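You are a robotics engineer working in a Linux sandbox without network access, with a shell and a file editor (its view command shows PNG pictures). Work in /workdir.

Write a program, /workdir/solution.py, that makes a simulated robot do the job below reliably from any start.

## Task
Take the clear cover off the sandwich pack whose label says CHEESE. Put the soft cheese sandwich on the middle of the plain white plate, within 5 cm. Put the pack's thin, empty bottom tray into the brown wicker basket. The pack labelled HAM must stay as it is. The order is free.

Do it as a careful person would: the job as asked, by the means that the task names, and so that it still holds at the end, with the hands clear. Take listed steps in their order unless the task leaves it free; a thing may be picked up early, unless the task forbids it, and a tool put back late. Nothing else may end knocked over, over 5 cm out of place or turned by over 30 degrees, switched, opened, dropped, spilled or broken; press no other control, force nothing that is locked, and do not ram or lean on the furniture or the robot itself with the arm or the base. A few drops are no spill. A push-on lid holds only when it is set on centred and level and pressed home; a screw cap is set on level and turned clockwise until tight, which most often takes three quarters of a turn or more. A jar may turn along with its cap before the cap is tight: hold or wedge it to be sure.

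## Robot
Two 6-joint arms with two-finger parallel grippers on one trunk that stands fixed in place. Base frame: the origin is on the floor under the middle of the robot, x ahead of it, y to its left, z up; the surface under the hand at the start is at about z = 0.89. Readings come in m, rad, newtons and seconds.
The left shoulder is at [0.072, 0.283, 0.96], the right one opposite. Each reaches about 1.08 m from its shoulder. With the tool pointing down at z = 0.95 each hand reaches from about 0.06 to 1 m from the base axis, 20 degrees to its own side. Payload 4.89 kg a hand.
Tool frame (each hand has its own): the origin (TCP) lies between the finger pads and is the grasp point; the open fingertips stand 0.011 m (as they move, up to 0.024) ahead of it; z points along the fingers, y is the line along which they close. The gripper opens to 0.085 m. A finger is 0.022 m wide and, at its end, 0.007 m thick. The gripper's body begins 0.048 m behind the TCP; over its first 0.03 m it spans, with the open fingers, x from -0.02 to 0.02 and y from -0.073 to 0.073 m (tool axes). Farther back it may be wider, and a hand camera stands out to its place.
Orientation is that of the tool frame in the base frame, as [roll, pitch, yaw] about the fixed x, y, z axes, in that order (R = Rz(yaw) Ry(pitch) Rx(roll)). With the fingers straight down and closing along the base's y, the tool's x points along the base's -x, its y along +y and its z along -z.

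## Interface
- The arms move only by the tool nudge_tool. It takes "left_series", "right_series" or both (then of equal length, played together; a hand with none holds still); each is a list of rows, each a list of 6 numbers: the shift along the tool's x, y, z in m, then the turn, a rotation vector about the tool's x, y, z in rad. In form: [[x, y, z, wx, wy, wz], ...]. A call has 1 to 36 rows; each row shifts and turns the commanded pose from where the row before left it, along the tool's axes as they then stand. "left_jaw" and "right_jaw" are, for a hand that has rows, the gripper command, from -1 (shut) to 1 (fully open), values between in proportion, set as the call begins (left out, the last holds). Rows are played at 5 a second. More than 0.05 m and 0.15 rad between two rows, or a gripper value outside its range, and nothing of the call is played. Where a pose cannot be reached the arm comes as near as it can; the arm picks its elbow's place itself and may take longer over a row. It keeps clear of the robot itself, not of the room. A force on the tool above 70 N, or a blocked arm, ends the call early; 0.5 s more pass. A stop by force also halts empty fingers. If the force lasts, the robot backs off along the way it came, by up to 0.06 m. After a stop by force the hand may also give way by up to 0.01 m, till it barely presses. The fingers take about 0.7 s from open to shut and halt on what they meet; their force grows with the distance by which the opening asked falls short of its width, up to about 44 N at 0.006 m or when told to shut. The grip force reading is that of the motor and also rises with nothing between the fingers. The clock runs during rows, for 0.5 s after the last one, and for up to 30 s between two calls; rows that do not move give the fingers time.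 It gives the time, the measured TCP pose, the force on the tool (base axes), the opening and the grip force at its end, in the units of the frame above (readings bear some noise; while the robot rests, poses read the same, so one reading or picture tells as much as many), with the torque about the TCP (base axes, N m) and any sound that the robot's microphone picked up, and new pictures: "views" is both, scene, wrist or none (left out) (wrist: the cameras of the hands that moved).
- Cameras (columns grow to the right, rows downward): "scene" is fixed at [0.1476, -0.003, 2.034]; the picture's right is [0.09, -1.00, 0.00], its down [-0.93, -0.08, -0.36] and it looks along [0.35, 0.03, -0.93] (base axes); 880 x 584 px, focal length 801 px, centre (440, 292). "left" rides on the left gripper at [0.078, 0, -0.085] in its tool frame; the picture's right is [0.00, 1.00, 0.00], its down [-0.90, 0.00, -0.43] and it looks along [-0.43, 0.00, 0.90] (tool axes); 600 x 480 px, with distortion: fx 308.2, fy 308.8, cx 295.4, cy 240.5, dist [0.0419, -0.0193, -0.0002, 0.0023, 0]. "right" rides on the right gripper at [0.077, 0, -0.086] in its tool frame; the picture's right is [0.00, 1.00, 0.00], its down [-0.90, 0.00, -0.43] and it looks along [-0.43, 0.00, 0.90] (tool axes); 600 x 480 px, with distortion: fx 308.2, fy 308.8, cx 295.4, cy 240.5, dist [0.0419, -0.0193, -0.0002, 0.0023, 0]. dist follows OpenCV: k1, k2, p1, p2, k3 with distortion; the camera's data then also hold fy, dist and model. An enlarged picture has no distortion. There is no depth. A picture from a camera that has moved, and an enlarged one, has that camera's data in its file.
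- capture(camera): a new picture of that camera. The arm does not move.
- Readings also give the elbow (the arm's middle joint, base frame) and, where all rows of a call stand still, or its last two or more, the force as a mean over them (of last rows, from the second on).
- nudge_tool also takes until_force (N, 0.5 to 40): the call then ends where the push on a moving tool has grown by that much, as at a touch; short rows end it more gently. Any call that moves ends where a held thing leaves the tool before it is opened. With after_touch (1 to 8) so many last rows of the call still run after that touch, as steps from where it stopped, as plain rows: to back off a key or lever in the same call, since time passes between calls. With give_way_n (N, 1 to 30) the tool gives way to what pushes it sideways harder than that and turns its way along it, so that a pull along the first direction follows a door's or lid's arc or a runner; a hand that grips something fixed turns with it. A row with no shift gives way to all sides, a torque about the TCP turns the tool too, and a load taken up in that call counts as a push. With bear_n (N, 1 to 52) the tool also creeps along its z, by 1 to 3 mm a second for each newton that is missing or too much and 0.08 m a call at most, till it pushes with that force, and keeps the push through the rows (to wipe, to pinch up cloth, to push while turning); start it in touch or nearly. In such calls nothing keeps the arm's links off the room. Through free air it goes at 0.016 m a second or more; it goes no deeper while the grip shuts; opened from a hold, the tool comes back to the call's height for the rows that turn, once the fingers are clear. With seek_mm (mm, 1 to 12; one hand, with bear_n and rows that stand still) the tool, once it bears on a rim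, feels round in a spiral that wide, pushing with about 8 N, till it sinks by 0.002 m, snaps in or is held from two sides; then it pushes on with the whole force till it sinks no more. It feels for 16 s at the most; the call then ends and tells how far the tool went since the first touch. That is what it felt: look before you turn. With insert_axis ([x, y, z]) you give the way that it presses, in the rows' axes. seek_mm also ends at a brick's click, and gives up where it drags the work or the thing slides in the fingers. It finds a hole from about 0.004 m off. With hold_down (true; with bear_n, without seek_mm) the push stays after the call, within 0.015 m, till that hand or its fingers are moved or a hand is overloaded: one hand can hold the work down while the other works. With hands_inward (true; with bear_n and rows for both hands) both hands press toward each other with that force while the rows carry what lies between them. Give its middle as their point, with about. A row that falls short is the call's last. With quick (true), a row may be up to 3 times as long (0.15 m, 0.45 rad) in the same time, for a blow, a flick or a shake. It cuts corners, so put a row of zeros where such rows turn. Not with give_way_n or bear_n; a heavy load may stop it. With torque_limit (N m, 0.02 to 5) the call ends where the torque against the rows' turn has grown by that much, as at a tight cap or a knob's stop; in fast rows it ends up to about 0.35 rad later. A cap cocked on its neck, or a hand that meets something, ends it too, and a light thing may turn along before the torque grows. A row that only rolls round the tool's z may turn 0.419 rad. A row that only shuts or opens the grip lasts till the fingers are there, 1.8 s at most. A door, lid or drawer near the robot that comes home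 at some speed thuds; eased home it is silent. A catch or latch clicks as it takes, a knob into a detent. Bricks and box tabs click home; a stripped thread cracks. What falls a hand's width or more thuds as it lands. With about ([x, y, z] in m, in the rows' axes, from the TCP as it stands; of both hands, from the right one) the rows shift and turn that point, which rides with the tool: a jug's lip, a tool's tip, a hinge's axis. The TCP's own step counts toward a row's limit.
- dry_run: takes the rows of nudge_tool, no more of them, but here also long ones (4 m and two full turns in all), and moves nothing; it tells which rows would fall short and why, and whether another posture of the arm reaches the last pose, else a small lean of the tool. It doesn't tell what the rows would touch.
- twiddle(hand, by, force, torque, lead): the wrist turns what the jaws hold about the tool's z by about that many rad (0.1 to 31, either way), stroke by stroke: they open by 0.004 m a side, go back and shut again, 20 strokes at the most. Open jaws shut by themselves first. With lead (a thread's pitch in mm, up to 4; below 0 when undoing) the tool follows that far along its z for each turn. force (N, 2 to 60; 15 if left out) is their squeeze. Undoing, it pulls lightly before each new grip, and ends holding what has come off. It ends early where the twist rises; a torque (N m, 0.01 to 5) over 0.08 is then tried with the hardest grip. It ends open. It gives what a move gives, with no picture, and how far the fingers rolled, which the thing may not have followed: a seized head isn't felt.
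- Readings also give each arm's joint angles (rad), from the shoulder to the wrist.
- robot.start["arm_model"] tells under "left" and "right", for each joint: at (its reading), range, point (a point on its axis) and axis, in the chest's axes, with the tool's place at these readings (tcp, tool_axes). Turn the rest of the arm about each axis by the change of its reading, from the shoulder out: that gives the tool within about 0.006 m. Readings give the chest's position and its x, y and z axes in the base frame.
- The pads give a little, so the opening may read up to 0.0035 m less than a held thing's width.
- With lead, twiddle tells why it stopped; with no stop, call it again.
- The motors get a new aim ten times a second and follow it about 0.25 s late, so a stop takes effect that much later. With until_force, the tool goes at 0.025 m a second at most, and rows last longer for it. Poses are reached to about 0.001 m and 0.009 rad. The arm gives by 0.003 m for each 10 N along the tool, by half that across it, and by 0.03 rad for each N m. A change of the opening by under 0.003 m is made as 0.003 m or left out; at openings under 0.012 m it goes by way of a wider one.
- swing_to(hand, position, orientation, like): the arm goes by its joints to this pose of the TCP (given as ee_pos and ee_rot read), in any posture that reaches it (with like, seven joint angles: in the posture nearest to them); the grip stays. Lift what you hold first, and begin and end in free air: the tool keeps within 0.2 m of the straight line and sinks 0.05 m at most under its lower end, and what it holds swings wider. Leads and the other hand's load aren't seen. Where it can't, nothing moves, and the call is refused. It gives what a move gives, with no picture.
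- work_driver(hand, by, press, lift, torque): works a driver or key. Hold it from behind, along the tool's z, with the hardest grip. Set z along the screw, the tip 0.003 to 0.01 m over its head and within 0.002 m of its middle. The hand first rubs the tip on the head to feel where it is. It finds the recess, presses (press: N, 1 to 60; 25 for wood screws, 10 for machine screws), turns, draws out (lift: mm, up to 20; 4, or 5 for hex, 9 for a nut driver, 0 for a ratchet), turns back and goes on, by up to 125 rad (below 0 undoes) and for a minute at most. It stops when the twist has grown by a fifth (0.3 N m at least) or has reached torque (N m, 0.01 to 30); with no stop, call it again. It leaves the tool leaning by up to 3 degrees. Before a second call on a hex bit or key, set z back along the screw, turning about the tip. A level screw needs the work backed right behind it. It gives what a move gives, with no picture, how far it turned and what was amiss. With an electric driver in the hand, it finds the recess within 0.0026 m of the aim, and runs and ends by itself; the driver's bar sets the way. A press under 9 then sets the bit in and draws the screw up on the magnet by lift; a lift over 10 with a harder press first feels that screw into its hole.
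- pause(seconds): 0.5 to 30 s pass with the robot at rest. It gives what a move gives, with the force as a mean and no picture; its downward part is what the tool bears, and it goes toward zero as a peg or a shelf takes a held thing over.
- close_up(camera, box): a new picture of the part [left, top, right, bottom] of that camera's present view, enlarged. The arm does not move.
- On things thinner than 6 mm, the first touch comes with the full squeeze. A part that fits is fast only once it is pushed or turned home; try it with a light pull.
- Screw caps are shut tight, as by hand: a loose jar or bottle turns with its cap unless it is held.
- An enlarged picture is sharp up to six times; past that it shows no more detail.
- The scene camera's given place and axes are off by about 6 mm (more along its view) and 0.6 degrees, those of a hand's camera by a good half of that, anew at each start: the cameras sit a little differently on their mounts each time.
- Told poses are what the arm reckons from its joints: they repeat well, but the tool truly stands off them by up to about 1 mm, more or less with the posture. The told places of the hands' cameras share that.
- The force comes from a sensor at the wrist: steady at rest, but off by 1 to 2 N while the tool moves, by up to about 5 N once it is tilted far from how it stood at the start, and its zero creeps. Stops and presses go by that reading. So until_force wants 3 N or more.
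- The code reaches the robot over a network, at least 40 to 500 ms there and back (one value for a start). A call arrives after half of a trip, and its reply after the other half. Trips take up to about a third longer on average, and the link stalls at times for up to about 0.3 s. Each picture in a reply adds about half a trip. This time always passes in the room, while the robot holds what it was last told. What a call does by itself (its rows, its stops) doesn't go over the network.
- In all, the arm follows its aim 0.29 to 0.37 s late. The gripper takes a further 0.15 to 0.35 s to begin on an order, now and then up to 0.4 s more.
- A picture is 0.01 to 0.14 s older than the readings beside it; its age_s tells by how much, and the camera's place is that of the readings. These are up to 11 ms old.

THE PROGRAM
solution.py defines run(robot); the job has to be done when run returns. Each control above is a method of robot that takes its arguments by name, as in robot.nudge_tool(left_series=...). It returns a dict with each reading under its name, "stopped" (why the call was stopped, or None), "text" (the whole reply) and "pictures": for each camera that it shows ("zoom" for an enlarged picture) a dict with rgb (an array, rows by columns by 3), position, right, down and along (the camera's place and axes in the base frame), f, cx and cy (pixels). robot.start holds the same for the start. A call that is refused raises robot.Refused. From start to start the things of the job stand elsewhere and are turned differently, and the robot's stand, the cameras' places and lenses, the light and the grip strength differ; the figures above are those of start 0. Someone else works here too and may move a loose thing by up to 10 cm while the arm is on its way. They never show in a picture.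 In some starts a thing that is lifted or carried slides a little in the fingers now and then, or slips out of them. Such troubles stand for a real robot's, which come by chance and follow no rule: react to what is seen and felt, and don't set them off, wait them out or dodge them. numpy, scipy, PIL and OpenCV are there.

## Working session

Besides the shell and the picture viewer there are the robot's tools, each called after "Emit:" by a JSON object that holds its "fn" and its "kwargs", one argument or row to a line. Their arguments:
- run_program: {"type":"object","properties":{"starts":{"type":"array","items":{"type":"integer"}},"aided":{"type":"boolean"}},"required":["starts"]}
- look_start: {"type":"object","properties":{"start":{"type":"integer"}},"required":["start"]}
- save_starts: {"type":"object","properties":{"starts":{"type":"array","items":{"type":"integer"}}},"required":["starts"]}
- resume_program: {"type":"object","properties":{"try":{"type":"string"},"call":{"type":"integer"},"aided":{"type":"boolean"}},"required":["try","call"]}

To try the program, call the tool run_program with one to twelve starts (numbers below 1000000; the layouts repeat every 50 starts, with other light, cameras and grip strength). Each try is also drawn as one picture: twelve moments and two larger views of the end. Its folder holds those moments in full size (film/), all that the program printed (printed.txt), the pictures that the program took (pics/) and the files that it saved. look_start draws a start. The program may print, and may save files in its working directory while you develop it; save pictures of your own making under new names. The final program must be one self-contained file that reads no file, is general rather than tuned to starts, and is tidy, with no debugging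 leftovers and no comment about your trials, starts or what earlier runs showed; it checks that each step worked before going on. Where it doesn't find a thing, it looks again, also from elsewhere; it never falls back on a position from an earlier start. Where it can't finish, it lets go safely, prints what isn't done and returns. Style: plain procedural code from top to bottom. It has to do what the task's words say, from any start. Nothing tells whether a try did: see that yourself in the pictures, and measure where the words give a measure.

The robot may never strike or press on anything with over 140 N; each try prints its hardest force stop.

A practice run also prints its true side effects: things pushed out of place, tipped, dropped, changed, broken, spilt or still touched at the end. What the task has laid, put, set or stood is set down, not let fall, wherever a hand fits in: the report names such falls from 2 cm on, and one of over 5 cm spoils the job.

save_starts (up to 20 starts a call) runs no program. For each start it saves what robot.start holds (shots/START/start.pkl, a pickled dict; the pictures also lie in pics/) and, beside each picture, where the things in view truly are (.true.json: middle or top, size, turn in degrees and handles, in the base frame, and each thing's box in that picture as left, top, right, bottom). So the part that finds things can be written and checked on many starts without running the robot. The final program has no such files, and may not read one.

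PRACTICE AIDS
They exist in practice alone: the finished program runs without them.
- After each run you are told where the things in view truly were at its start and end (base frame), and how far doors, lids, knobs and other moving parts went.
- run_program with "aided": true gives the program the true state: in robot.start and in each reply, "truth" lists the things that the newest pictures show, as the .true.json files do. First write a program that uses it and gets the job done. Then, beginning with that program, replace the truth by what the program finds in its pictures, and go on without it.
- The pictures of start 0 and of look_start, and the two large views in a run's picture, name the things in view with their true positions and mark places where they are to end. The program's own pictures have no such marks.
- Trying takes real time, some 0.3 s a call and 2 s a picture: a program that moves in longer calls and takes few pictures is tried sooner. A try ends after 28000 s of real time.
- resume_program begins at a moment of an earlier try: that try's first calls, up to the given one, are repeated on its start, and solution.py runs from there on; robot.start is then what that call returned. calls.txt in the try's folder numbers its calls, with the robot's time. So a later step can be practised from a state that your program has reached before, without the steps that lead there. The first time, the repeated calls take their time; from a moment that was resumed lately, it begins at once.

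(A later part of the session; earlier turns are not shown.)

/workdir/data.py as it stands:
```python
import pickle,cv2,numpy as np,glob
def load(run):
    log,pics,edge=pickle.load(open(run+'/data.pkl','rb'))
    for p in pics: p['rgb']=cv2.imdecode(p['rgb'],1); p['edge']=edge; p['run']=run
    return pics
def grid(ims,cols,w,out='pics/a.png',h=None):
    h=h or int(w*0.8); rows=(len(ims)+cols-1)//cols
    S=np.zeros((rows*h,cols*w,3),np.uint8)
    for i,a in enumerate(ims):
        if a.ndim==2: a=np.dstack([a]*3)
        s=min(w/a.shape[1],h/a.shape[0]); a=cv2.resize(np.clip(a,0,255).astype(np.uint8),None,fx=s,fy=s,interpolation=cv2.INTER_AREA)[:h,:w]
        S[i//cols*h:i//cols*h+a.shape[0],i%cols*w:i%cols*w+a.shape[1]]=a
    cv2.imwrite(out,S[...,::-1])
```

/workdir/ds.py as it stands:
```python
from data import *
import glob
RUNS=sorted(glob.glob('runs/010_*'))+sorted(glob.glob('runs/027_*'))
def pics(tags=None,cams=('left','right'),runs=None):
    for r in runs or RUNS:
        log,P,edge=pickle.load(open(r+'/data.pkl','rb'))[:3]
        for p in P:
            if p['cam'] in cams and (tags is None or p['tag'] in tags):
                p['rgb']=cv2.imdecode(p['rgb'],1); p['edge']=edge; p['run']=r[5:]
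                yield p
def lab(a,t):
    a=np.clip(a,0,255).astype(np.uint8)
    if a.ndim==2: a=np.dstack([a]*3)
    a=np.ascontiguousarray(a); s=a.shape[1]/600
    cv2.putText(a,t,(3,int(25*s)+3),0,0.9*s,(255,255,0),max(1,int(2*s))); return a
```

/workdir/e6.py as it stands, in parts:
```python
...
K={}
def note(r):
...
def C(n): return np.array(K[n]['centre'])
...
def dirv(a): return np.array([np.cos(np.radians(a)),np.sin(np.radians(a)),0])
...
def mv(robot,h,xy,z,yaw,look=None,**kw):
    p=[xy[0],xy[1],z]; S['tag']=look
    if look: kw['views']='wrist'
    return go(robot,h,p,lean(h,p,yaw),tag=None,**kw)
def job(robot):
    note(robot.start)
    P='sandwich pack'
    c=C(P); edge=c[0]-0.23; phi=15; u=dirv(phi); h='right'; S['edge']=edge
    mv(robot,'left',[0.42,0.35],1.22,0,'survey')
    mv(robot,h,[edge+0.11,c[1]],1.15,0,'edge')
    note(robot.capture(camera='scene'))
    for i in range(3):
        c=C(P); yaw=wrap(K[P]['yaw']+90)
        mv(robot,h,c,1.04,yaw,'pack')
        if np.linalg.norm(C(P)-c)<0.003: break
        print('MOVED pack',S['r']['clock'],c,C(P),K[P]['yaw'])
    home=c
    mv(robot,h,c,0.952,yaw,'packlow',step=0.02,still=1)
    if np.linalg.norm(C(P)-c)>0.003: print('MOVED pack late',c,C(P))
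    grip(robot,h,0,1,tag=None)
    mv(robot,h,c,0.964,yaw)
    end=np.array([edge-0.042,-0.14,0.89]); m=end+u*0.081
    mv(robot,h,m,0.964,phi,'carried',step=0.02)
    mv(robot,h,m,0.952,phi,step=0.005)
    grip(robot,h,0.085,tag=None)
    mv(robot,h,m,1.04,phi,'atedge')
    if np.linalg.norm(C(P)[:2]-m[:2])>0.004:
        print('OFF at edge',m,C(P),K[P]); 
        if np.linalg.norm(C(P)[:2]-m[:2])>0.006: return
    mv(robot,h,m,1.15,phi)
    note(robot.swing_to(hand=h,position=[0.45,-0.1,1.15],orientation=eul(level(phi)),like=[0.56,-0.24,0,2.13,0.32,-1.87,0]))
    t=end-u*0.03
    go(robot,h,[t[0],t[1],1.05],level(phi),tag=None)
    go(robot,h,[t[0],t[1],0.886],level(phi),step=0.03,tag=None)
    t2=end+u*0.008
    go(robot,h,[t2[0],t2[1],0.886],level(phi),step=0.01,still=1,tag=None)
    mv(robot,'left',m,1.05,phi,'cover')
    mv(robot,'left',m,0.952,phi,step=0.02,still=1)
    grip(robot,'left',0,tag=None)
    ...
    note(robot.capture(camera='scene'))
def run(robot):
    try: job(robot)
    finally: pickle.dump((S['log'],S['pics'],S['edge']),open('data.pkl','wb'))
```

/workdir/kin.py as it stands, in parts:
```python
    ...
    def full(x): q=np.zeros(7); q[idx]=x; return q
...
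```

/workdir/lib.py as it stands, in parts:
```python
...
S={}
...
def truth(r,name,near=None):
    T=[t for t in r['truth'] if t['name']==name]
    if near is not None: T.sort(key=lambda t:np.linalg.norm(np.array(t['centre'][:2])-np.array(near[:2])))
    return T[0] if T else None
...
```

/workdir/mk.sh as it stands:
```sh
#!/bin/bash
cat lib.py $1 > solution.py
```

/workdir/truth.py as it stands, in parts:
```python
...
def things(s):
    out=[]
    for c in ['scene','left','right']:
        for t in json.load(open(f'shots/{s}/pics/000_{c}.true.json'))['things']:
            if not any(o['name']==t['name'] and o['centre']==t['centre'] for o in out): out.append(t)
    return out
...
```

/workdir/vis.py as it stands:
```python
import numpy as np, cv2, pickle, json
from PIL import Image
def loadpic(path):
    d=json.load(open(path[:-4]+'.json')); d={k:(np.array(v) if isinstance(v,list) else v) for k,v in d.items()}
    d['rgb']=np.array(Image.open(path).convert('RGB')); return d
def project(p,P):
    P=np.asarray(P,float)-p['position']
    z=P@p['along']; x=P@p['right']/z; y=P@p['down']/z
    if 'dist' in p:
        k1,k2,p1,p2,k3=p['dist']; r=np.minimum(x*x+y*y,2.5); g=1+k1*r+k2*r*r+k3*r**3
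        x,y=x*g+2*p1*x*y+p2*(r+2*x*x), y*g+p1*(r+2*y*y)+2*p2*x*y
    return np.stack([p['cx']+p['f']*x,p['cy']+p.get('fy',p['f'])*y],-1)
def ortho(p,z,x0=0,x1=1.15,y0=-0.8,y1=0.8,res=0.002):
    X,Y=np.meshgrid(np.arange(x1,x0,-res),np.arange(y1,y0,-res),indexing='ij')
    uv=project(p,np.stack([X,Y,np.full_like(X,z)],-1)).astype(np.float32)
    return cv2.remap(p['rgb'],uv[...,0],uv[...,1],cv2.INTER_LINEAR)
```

View /workdir/pics/a.png

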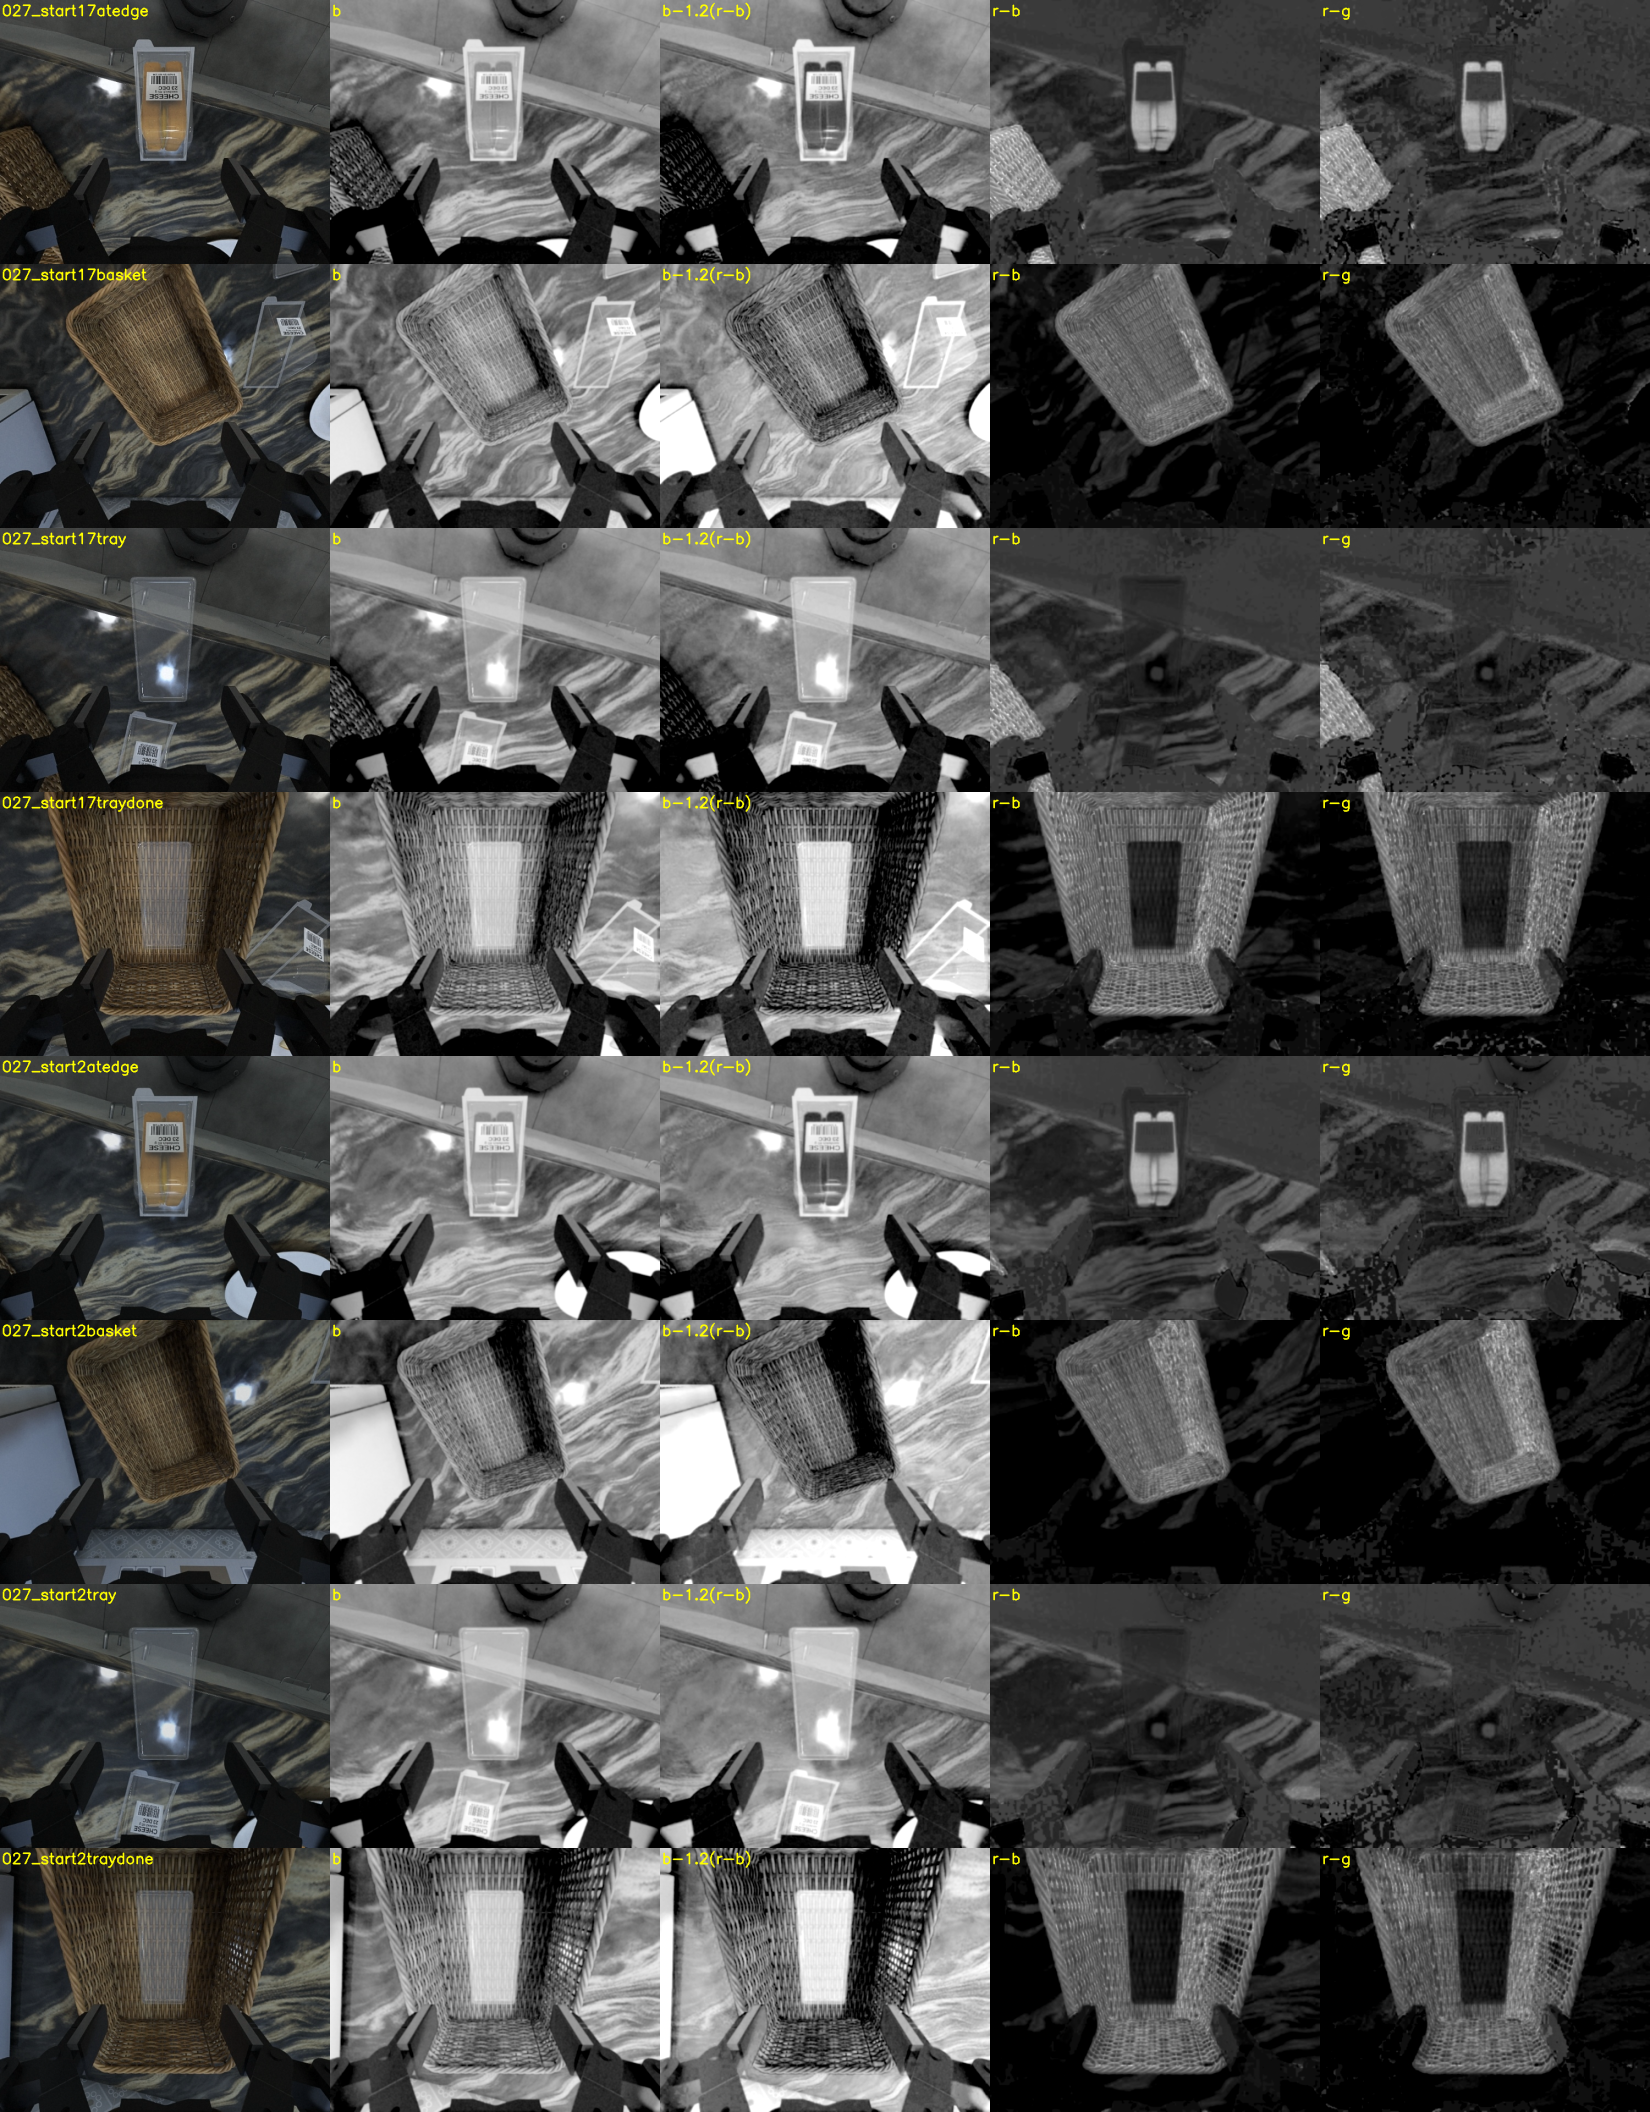

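```bash
cd /workdir; cat > per.py <<'E'
import cv2
import numpy as np
from scipy.optimize import minimize

TOP = 0.89


def heading(yaw):
    return np.array([np.cos(np.radians(yaw)), np.sin(np.radians(yaw))])


def place(points, at):
    """Points (x, y, ...) of a thing's own frame, put at the pose (x, y, yaw)."""
    c, s = heading(at[2])
    out = np.array(points, float)
    out[..., :2] = out[..., :2] @ np.array([[c, s], [-s, c]]) + np.asarray(at[:2])
    return out


def box_outline(length, width, corner, z):
    """Rows of x, y, z and the inward normal along the straight sides of a level rectangle."""
    rows = []
    for side in (-1, 1):
        rows += [(x, side * width / 2, z, 0, -side) for x in np.linspace(-1, 1, 18) * (length / 2 - corner)]
        rows += [(side * length / 2, y, z, -side, 0) for y in np.linspace(-1, 1, 12) * (width / 2 - corner)]
    return np.array(rows)


def round_outline(radius, z):
    rays = np.array([heading(a) for a in range(0, 360, 6)])
    return np.c_[rays * radius, np.full(len(rays), z), -rays]


FLANGE = box_outline(0.168, 0.076, 0.003, TOP + 0.010)
TRAY = box_outline(0.162, 0.070, 0.008, TOP + 0.008)
RIM = box_outline(0.270, 0.188, 0.025, TOP + 0.091)
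PLATE = round_outline(0.099, TOP + 0.019)


def prepare(pic, gap, cast=None):
    logs = np.log(cv2.GaussianBlur(pic['rgb'].astype(np.float32), (0, 0), 0.8) + 6)
    red, green, blue = np.moveaxis(logs, 2, 0)
    if cast is None:
        cast = [np.percentile(red - blue, 30), np.percentile(green - blue, 30)]
    warm = red - blue - cast[0]
    yellow = green - blue - cast[1]
    return dict(pic, gap=gap, cast=cast, warm=warm, yellow=yellow, light=green, pale=blue - 1.2 * warm)


def project(pic, points):
    """Pixels of base-frame points, and whether each is in view and not behind the fingers."""
    rel = np.asarray(points, float) - pic['position']
    depth = np.maximum(rel @ pic['along'], 1e-3)
    x, y = rel @ pic['right'] / depth, rel @ pic['down'] / depth
    seen = depth > 0.01
    if pic['gap'] is not None:
        between = np.abs(x) < pic['gap'] / 0.25 - 0.035
        beside = (np.abs(x) > pic['gap'] / 0.25 + 0.17 + 1.1 * (y - 0.12)) & (y < 0.36)
        seen &= (y < 0.11) | (between & (y < 0.62)) | beside
    if 'dist' in pic:
        k1, k2, p1, p2, k3 = pic['dist']
        r = np.minimum(x * x + y * y, 2.5)
        gain = 1 + r * (k1 + r * (k2 + r * k3))
        x, y = (x * gain + 2 * p1 * x * y + p2 * (r + 2 * x * x),
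                y * gain + 2 * p2 * x * y + p1 * (r + 2 * y * y))
    u, v = pic['cx'] + pic['f'] * x, pic['cy'] + pic.get('fy', pic['f']) * y
    rows, cols = pic['rgb'].shape[:2]
    seen &= (u > 2) & (u < cols - 3) & (v > 2) & (v < rows - 3)
    return np.stack([u, v], -1).astype(np.float32), seen


def sample(pic, layer, points):
    pixels, seen = project(pic, points)
    return cv2.remap(pic[layer], pixels, None, cv2.INTER_LINEAR, borderMode=cv2.BORDER_REPLICATE), seen


def level_grid(centre, z, cells, step):
    ticks = np.arange(-cells, cells + 1) * step
    x, y = np.meshgrid(centre[0] + ticks, centre[1] + ticks, indexing='ij')
    return np.dstack([x, y, np.full_like(x, z)])


def edge_steps(pic, layer, outline, at, width):
    """How much the layer rises inward across each point of a placed outline, and which points are in view."""
    shift = np.c_[outline[:, 3:], np.zeros(len(outline))]
    sides = place([outline[:, :3] + k * width * shift for k in (1, 0.5, -0.5, -1)], at)
    values, seen = sample(pic, layer, sides)
    return (values[0] + values[1] - values[2] - values[3]) / 2, seen.all(0)


def refine(pic, layer, outline, at, width, contrast):
    def cost(change):
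        steps, seen = edge_steps(pic, layer, outline, at + change * (width, width, 1), width)
        return -np.sum(np.tanh(steps / (3 * contrast)) * seen) + 0.01 * change @ change

    found = minimize(cost, np.zeros(3), method='Nelder-Mead',
                     options=dict(initial_simplex=np.r_[np.zeros((1, 3)), np.eye(3)], xatol=0.03, fatol=0.02))
    at = at + found.x * (width, width, 1)
    steps, seen = edge_steps(pic, layer, outline, at, width)
    return at, np.sum(np.tanh(steps / contrast) * seen) / max(seen.sum(), 1), seen.mean()


def scan(pic, layer, outline, centre, reach, yaws, step, contrast):
    near = int(reach / step)
    far = near + int(np.hypot(*outline[:, :2].T).max() / step) + 2
    image, seen = sample(pic, layer, level_grid(centre, outline[0, 2], far, step))
    gx, gy = np.gradient(cv2.GaussianBlur(image, (0, 0), 1.0))
    scale = seen / np.sqrt(gx * gx + gy * gy + (0.2 * contrast) ** 2)
    gx, gy = gx * scale, gy * scale
    best = (-np.inf, None)
    for yaw in yaws:
        cells = np.rint(place(outline[:, :2], (0, 0, yaw)) / step).astype(int) + far - near
        total = np.zeros((2 * near + 1,) * 2, np.float32)
        for (i, j), (nx, ny) in zip(cells, place(outline[:, 3:], (0, 0, yaw)).tolist()):
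            window = np.s_[i:i + 2 * near + 1, j:j + 2 * near + 1]
            match = gx[window] * nx + gy[window] * ny
            total += match * match * match
        if total.max() > best[0]:
            cell = np.array(np.unravel_index(total.argmax(), total.shape))
            best = (total.max(), np.r_[np.asarray(centre[:2]) + (cell - near) * step, yaw])
    at, score, seen = refine(pic, layer, outline, best[1], 1.3 * step, contrast)
    return at, best[0] / max(seen * len(outline), 1), score, seen
E
cat > t1.py <<'E'
from ds import *; from per import *
import time,sys
np.set_printoptions(precision=2,suppress=True,linewidth=200)
def wrap(a,c=0): return (a-c+90)%180-90+c
def tp(p,n):
    t=p['K'][n]; return np.r_[t['centre'][:2],t.get('yaw',0)+(90 if 'pack' in n else 0)]
casts={}
def prep(p):
    k=(p['run'],p['cam'])
    if k not in casts:
        q=next(pics(None,(p['cam'],),['runs/'+p['run']])); casts[k]=prepare(q,q['gap'])['cast']
    return prepare(p,p['gap'],casts[k])
if __name__=='__main__':
  for tags,name,layer,o,step,con in ((('pack','packlow','atedge','cover'),'sandwich pack','pale',FLANGE,0.002,0.15),(('tray','traylow','traydone'),'sandwich pack','pale',TRAY,0.002,0.12),(('basket','trayover'),'wicker basket','warm',RIM,0.003,0.15),(('plate','swplate'),'side plate','light',PLATE,0.003,0.3)):
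    out={}
    for p in pics(tags):
        p=prep(p); T=tp(p,name); t0=time.time()
        at,s1,s2,seen=scan(p,layer,o,T[:2]+[0.021,-0.013],0.12,np.arange(0.7,180,3) if o is not PLATE else [0],step,con)
        e=at-T; e[:2]*=1000; e[2]=wrap(e[2]) if o is not PLATE else 0
        out.setdefault(p['tag'],[]).append('%s %.1f %.1f %.1f° s%.2f %.2f v%.2f'%(p['run'][9:],*e,s1,s2,seen))
    print(name,time.time()-t0)
    for k,v in out.items(): print(' ',k,' | '.join(v))
E
python t1.py
```

```text
sandwich pack 0.05557870864868164
  pack 0 -1.6 1.3 0.5° s0.75 0.89 v1.00 | 18 2.4 -3.9 0.2° s0.72 0.88 v1.00 | 6 0.8 0.3 -0.2° s0.79 0.88 v1.00 | 7 2.8 0.6 0.1° s0.56 0.68 v1.00 | 11 4.6 0.5 0.2° s0.59 0.78 v1.00 | 14 -0.5 1.5 -0.0° s0.74 0.91 v1.00 | 17 -0.1 1.1 -0.4° s0.79 0.86 v1.00 | 2 -1.6 0.7 0.3° s0.70 0.85 v1.00 | 20 0.8 1.1 0.2° s0.75 0.89 v1.00 | 23 -2.8 2.9 0.4° s0.77 0.66 v1.00 | 5 2.1 4.8 0.7° s0.55 0.72 v1.00 | 8 1.4 1.7 0.4° s0.44 0.67 v1.00
  packlow 0 -2.8 -6.5 -7.4° s0.54 0.59 v1.00 | 18 30.5 8.1 9.5° s0.50 0.54 v1.00 | 6 -1.2 -7.4 -7.4° s0.49 0.59 v1.00 | 7 -84.2 1.7 -1.6° s0.72 0.85 v0.57 | 11 -79.4 2.1 -1.9° s0.69 0.78 v0.60 | 14 -2.8 -7.3 -8.1° s0.52 0.58 v1.00 | 17 0.7 -5.5 -7.3° s0.43 0.44 v1.00 | 2 -2.1 0.1 -0.0° s0.41 0.53 v1.00 | 20 0.0 0.8 0.1° s0.41 0.49 v1.00 | 23 -1.9 -4.8 -6.8° s0.50 0.56 v1.00 | 5 -11.1 39.8 82.1° s0.48 0.58 v0.87 | 8 -84.1 1.4 0.4° s0.65 0.70 v0.57
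  atedge 0 -1.2 0.7 0.8° s0.83 0.94 v1.00 | 18 3.7 -3.2 0.5° s0.82 0.94 v1.00 | 6 0.3 -0.7 0.3° s0.86 0.94 v1.00 | 7 2.4 1.0 0.1° s0.59 0.75 v1.00 | 11 4.0 1.1 0.6° s0.68 0.89 v1.00 | 14 -0.7 0.9 -0.0° s0.84 0.94 v1.00 | 17 -4.0 -0.4 -0.3° s0.83 0.88 v1.00 | 2 -2.5 -0.4 0.1° s0.82 0.94 v1.00 | 20 0.0 1.1 -0.0° s0.83 0.95 v1.00 | 23 -8.7 0.5 0.5° s0.79 0.78 v1.00 | 5 2.1 5.4 1.0° s0.57 0.76 v1.00 | 8 -39.4 -52.7 87.9° s0.43 0.53 v1.00
  cover 0 -7.0 -1.0 -0.4° s0.71 0.90 v1.00 | 18 -0.8 0.2 0.4° s0.86 0.94 v1.00 | 6 3.9 3.2 0.5° s0.52 0.62 v1.00 | 7 1.2 5.2 0.2° s0.81 0.95 v1.00 | 11 5.0 0.1 0.5° s0.60 0.63 v1.00 | 14 -1.4 -4.0 -0.2° s0.77 0.94 v1.00 | 17 -4.8 3.9 0.6° s0.85 0.94 v1.00 | 2 1.6 -4.3 -0.1° s0.83 0.94 v1.00 | 20 -4.9 -1.0 0.0° s0.86 0.95 v1.00 | 23 0.9 -1.3 0.1° s0.82 0.94 v1.00 | 5 1.2 -2.9 0.1° s0.87 0.95 v1.00
sandwich pack 0.060089826583862305
  tray 0 -0.4 1.2 0.5° s0.89 0.98 v1.00 | 18 3.7 -3.0 0.3° s0.87 0.99 v1.00 | 6 0.7 0.4 0.1° s0.88 0.99 v1.00 | 7 5.4 1.8 -0.1° s0.86 0.78 v1.00 | 11 1.3 1.3 0.1° s0.85 0.97 v1.00 | 14 -0.8 1.5 -0.2° s0.89 0.99 v1.00 | 17 2.2 1.1 0.1° s0.79 0.80 v1.00 | 2 -2.1 0.0 -0.1° s0.84 0.99 v1.00 | 20 1.2 1.6 -0.3° s0.89 0.99 v1.00 | 23 -1.7 2.0 0.1° s0.64 0.67 v1.00 | 5 -2.3 3.3 0.9° s0.84 0.97 v1.00
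  traylow 0 -2.6 3.2 -0.4° s0.99 0.98 v0.40 | 18 4.7 -2.3 0.8° s0.95 0.98 v0.68 | 6 1.3 1.2 0.1° s0.93 0.98 v0.72 | 7 -0.9 -0.4 2.2° s0.96 0.81 v0.70 | 11 2.9 3.0 -0.8° s0.83 0.98 v0.50 | 14 -0.6 1.4 -0.5° s0.96 0.99 v0.68 | 17 2.2 4.3 -0.0° s0.89 0.85 v0.67 | 2 -3.3 -0.5 0.1° s0.95 0.99 v0.73 | 20 1.0 1.0 -0.5° s0.97 0.99 v0.72 | 23 2.0 -0.6 0.6° s0.74 0.69 v0.70 | 5 0.5 0.6 -0.1° s0.96 0.93 v0.72
  traydone 0 135.9 -133.7 59.8° s0.44 0.50 v0.57 | 18 -0.5 -3.5 0.1° s0.96 1.00 v1.00 | 6 87.6 50.7 37.3° s0.63 0.65 v0.68 | 7 0.1 1.0 -0.5° s0.95 0.95 v1.00 | 11 146.3 -75.8 -37.6° s0.53 0.65 v0.65 | 14 1.3 -1.6 -0.2° s0.97 1.00 v1.00 | 17 0.6 1.8 -0.0° s0.95 1.00 v1.00 | 2 -1.8 -0.0 0.7° s0.97 0.98 v1.00 | 20 97.5 -50.8 5.7° s0.53 0.64 v0.57 | 23 -4.4 -1.5 0.0° s0.93 1.00 v1.00 | 5 -0.7 5.0 0.7° s0.96 0.99 v1.00
wicker basket 0.04780721664428711
  basket 0 -0.4 -0.1 1.0° s0.88 0.96 v0.87 | 18 5.8 -4.1 0.1° s0.93 0.97 v0.73 | 6 1.4 -1.3 0.4° s0.88 0.97 v0.95 | 7 2.1 -1.5 1.9° s0.81 0.77 v0.90 | 11 3.2 -2.8 0.1° s0.87 0.87 v0.97 | 14 0.9 1.1 0.5° s0.91 0.97 v0.92 | 17 2.5 -0.1 -1.0° s0.81 0.87 v0.85 | 2 0.7 -0.0 -0.3° s0.92 0.97 v0.85 | 20 1.5 0.1 0.5° s0.90 0.98 v0.95 | 23 -1.7 4.5 -0.1° s0.74 0.76 v0.92 | 5 5.8 4.9 0.9° s0.83 0.78 v0.87
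  trayover 0 -7.1 2.9 0.1° s0.78 0.82 v0.50 | 18 1.4 -6.0 0.7° s0.93 0.94 v0.43 | 6 -21.0 -5.4 -0.9° s0.59 0.65 v0.23 | 7 -63.6 -66.6 -5.3° s0.70 0.79 v0.33 | 11 -2.0 -26.1 -0.5° s0.58 0.39 v0.47 | 14 2.8 -2.7 -0.1° s1.16 0.99 v0.33 | 17 -6.5 3.1 1.0° s0.88 0.56 v0.35 | 2 -75.0 -31.2 0.9° s0.72 0.75 v0.47 | 20 -52.1 55.4 -69.2° s0.36 0.47 v0.45 | 23 -1.4 -10.4 -0.7° s0.61 0.64 v0.47 | 5 -9.5 -3.5 2.2° s0.65 0.51 v0.47
side plate 0.012763738632202148
  plate 0 -6.8 2.6 0.0° s0.91 0.92 v1.00 | 18 -0.0 0.2 0.0° s0.93 0.99 v1.00 | 6 -3.8 0.7 0.0° s0.87 0.59 v1.00 | 7 2.3 4.0 0.0° s0.94 0.99 v1.00 | 11 -0.6 4.5 0.0° s0.86 0.53 v1.00 | 14 -3.2 -1.3 0.0° s0.93 0.96 v1.00 | 17 -3.0 4.9 0.0° s0.93 0.99 v1.00 | 2 1.2 -2.7 0.0° s0.92 0.99 v1.00 | 20 -4.0 1.0 0.0° s0.95 0.99 v1.00 | 23 -0.3 -1.0 0.0° s0.90 0.94 v1.00 | 5 1.0 -1.9 0.0° s0.93 0.99 v1.00
  swplate 0 -10.9 -1.2 0.0° s0.73 0.56 v0.63 | 18 0.5 1.6 0.0° s0.86 0.93 v0.73 | 6 -3.9 1.9 0.0° s0.54 0.47 v0.73 | 7 -2.0 3.2 0.0° s0.81 0.83 v0.73 | 11 -2.5 6.3 0.0° s0.53 0.52 v0.73 | 14 -2.3 -0.3 0.0° s0.73 0.61 v0.73 | 17 -1.7 4.8 0.0° s0.83 0.92 v0.73 | 2 1.0 -3.0 0.0° s0.83 0.93 v0.73 | 20 -3.6 0.1 0.0° s0.88 0.90 v0.72 | 23 -0.3 -0.7 0.0° s0.85 0.90 v0.73 | 5 2.2 -2.9 0.0° s0.83 0.88 v0.73
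```

```bash
cd /workdir; cat > t2.py <<'E'
from t1 import *
from scipy.spatial.transform import Rotation as Rot
def adj(p,x):
    B=np.array([p['right'],p['down'],p['along']]).T
    B2=B@Rot.from_rotvec(np.radians(x[3:6])*0.2).as_matrix()
    return dict(p,position=p['position']+B@x[:3]*0.001,right=B2[:,0],down=B2[:,1],along=B2[:,2],f=p['f']*(1+x[6]*0.003),fy=p['fy']*(1+x[6]*0.003))
for r in RUNS:
    items=[]
    for p in pics(None,('right',),[r]):
        t=p['tag']
        if t in('edge','pack','atedge'): items.append((prep(p),'pale',FLANGE,tp(p,'sandwich pack'),0.15))
        if t in('tray','traylow'): items.append((prep(p),'pale',TRAY,tp(p,'sandwich pack'),0.12))
        if t in('basket',): items.append((prep(p),'warm',RIM,tp(p,'wicker basket'),0.15))
        if t in('edge',): items.append((prep(p),'light',PLATE,tp(p,'side plate'),0.3))
    def cost(x,w):
        c=0
        for p,l,o,T,con in items:
            s,seen=edge_steps(adj(p,x),l,o,T,w); c-=np.sum(np.tanh(s/3/con)*seen)
        return c+0.05*x@x
    x=np.zeros(7)
    for w in(0.006,0.003,0.002): x=minimize(cost,x,args=(w,),method='Powell',options=dict(xtol=0.05,ftol=1e-3)).x
    sc=[]
    for p,l,o,T,con in items:
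        s,seen=edge_steps(adj(p,x),l,o,T,0.0026); sc.append(np.sum(np.tanh(s/con)*seen)/max(1,seen.sum()))
    print(r[9:],'t mm',x[:3],'r deg',x[3:6]*.2,'f%% %.2f'%(x[6]*.3),np.array(sc),items[0][0]['f'],[round(i[0]['age_s'],2) for i in items[:4]],items[0][0]['K']['sandwich pack']['size'],items[0][0]['K']['wicker basket']['size'])
E
python t2.py
```

```text
start0 t mm [-1.74 -0.16 -0.45] r deg [-0.18  0.09  0.69] f% 0.10 [0.86 0.97 0.88 0.93 0.89 0.98 0.97] 308.2 [0.05, 0.05, 0.03, 0.04] [0.07, 0.162, 0.009] [0.27, 0.188, 0.098]
start18 t mm [ 3.65 -2.08 -3.84] r deg [0.03 0.03 0.17] f% 0.97 [0.88 0.99 0.89 0.94 0.84 0.99 0.98] 308.2 [0.04, 0.04, 0.05, 0.03] [0.07, 0.162, 0.009] [0.27, 0.188, 0.098]
start6 t mm [-1.86 -0.28 -3.53] r deg [0.07 0.51 0.31] f% 0.90 [0.87 0.99 0.85 0.94 0.95 0.99 0.97] 308.2 [0.03, 0.03, 0.05, 0.02] [0.07, 0.162, 0.009] [0.27, 0.188, 0.098]
start7 t mm [-0.57 -1.98  3.65] r deg [0.26 0.1  0.04] f% 1.14 [0.87 0.99 0.88 0.93 0.89 0.98 0.94] 308.2 [0.03, 0.03, 0.03, 0.04] [0.07, 0.162, 0.009] [0.27, 0.188, 0.098]
start11 t mm [-3.3  -5.    1.59] r deg [-0.11  0.64  0.56] f% 1.25 [0.89 0.95 0.89 0.93 0.95 0.98 0.98] 308.2 [0.08, 0.08, 0.1, 0.08] [0.07, 0.162, 0.009] [0.27, 0.188, 0.098]
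start14 t mm [-1.33  0.52 -2.03] r deg [ 0.06  0.01 -0.03] f% 1.17 [0.89 0.   0.9  0.94 0.92 0.99 0.99] 308.2 [0.11, 0.11, 0.08, 0.1] [0.07, 0.162, 0.009] [0.27, 0.188, 0.098]
start17 t mm [-0.67  0.98 -8.42] r deg [-0.06  0.06  0.11] f% 0.48 [0.88 1.   0.85 0.95 0.92 1.   0.99] 308.2 [0.05, 0.05, 0.04, 0.05] [0.07, 0.162, 0.009] [0.27, 0.188, 0.098]
start2 t mm [-0.07  2.49  1.19] r deg [ 0.16 -0.09 -0.09] f% 0.75 [0.88 0.99 0.85 0.95 0.89 0.99 0.99] 308.2 [0.1, 0.1, 0.12, 0.14] [0.07, 0.162, 0.009] [0.27, 0.188, 0.098]
start20 t mm [-0.88 -0.99 -1.76] r deg [-0.01 -0.05  0.13] f% 0.98 [0.89 1.   0.89 0.95 0.95 0.99 0.97] 308.2 [0.07, 0.07, 0.07, 0.08] [0.07, 0.162, 0.009] [0.27, 0.188, 0.098]
start23 t mm [-1.48  2.76 -8.  ] r deg [-0.4  -0.31  0.32] f% 0.20 [0.88 1.   0.86 0.94 0.88 0.98 0.93] 308.2 [0.04, 0.04, 0.03, 0.03] [0.07, 0.162, 0.009] [0.27, 0.188, 0.098]
start5 t mm [-2.34 -2.75  3.02] r deg [ 0.03 -0.49  0.49] f% 1.68 [0.88 1.   0.86 0.92 0.96 0.99 0.99] 308.2 [0.09, 0.09, 0.12, 0.11] [0.07, 0.162, 0.009] [0.27, 0.188, 0.098]
start8 t mm [-1.11 -2.32  6.05] r deg [-0.12 -0.24  0.11] f% 0.92 [0.88 0.99 0.88 0.94] 308.2 [0.08, 0.08, 0.09, 0.07] [0.07, 0.162, 0.009] [0.27, 0.188, 0.098]
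```

```bash
cd /workdir; python - <<'E'
from t1 import *
from vis import loadpic
import json
ims=[]
def slope(at,res=0.0004):
    a=np.arange(0.0,0.125,res); y=np.arange(0.04,-0.04,-res)
    A,Y=np.meshgrid(a,y,indexing='ij')
    # from apex down the near slope
    L=np.hypot(0.079,0.08)
    P=np.dstack([-A*0.079/L,Y,0.979-A*0.08/L])
    return place(P,at)
for p in pics(('pack','packlow'),runs=RUNS[:5]):
    q=prep(p); T=tp(p,'sandwich pack'); T[2]=wrap(T[2])
    im,seen=sample(q,'rgb',slope(T)); ims.append(lab(im*1.3,p['tag']))
for s in (27,33,4,12,14):
    d=pickle.load(open(f'shots/{s}/start.pkl','rb'))
    import truth
    t=[t for t in truth.things(s) if t['name']=='ham sandwich'][0]
    for c in('scene','left'):
        q=prepare(d['pictures'][c],None)
        im,seen=sample(q,'rgb',slope([*t['centre'][:2],-6])); ims.append(lab(im*1.3,c))
grid(ims,10,200,h=315)
print(d['arm_model']['left']['range'])
E
```

```text
Traceback (most recent call last):
  File "<stdin>", line 18, in <module>
IndexError: list index out of range
```

View /workdir/pics/a.png

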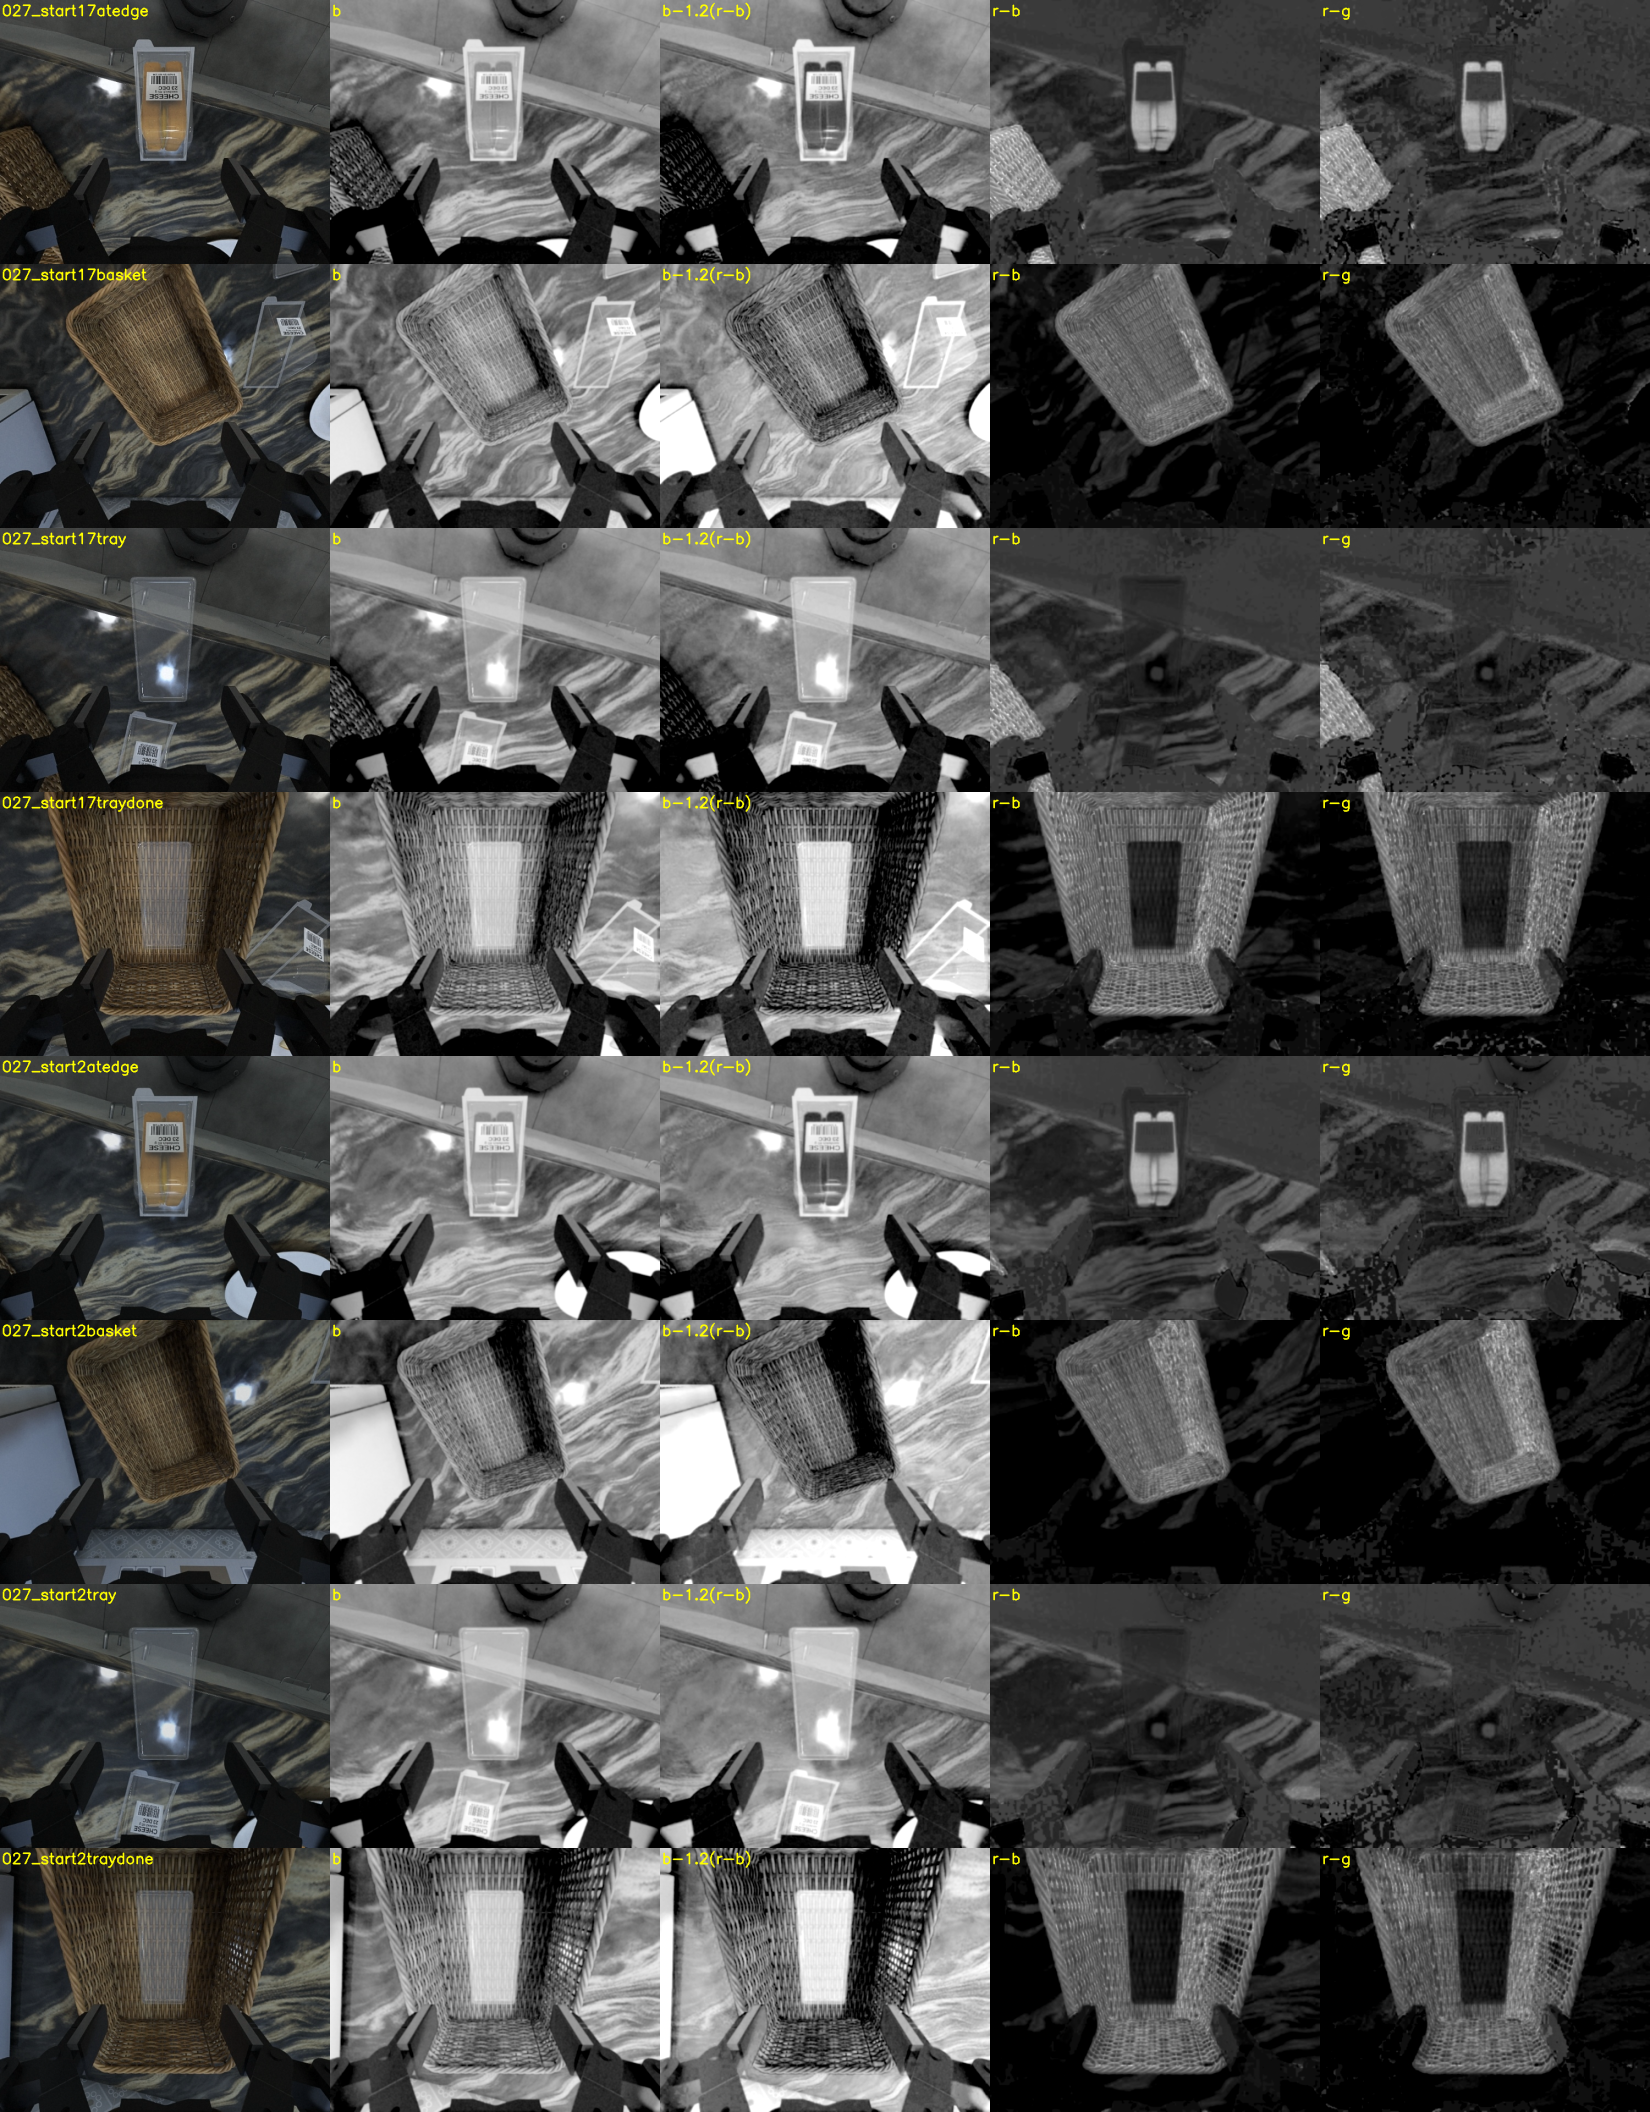

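```bash
cd /workdir; python - <<'E'
s=open('e6.py').read()
a=s.index('def job(robot):'); b=s.index('def run(robot):')
job='''def job(robot):
    note(robot.start)
    P='sandwich pack'
    c=C(P); edge=c[0]-0.23; S['edge']=edge
    ham=c+[0.14,0.585,0]; S['ham']=ham
    mv(robot,'left',[0.47,0.25],1.22,0,'survey')
    mv(robot,'right',[0.47,-0.2],1.22,0,'survey')
    note(robot.capture(camera='scene'))
    mv(robot,'right',[edge+0.10,-0.14],1.10,0,'edge')
    for yaw in (-50,50,0): mv(robot,'right',c,1.07,yaw,'pack')
    mv(robot,'right',c,1.0,0,'packmid')
    mv(robot,'right',C('wicker basket'),1.15,0)
    b=C('wicker basket'); by=wrap(K['wicker basket']['yaw'])
    mv(robot,'right',b-dirv(by)*0.035,1.15,by,'basket')
    mv(robot,'right',b,1.04,by,'trayover')
    mv(robot,'right',[0.45,-0.3],1.2,0)
    pl=C('side plate')
    for yaw in (-50,50): mv(robot,'left',pl,1.10,yaw,'plate')
    mv(robot,'left',ham-[0.03,0,0],1.1,0,'ham')
    mv(robot,'left',[0.45,0.3],1.2,0)
'''
open('e11.py','w').write(s[:a]+job+s[b:])
E
./mk.sh e11.py
```

```text
(no output)
```

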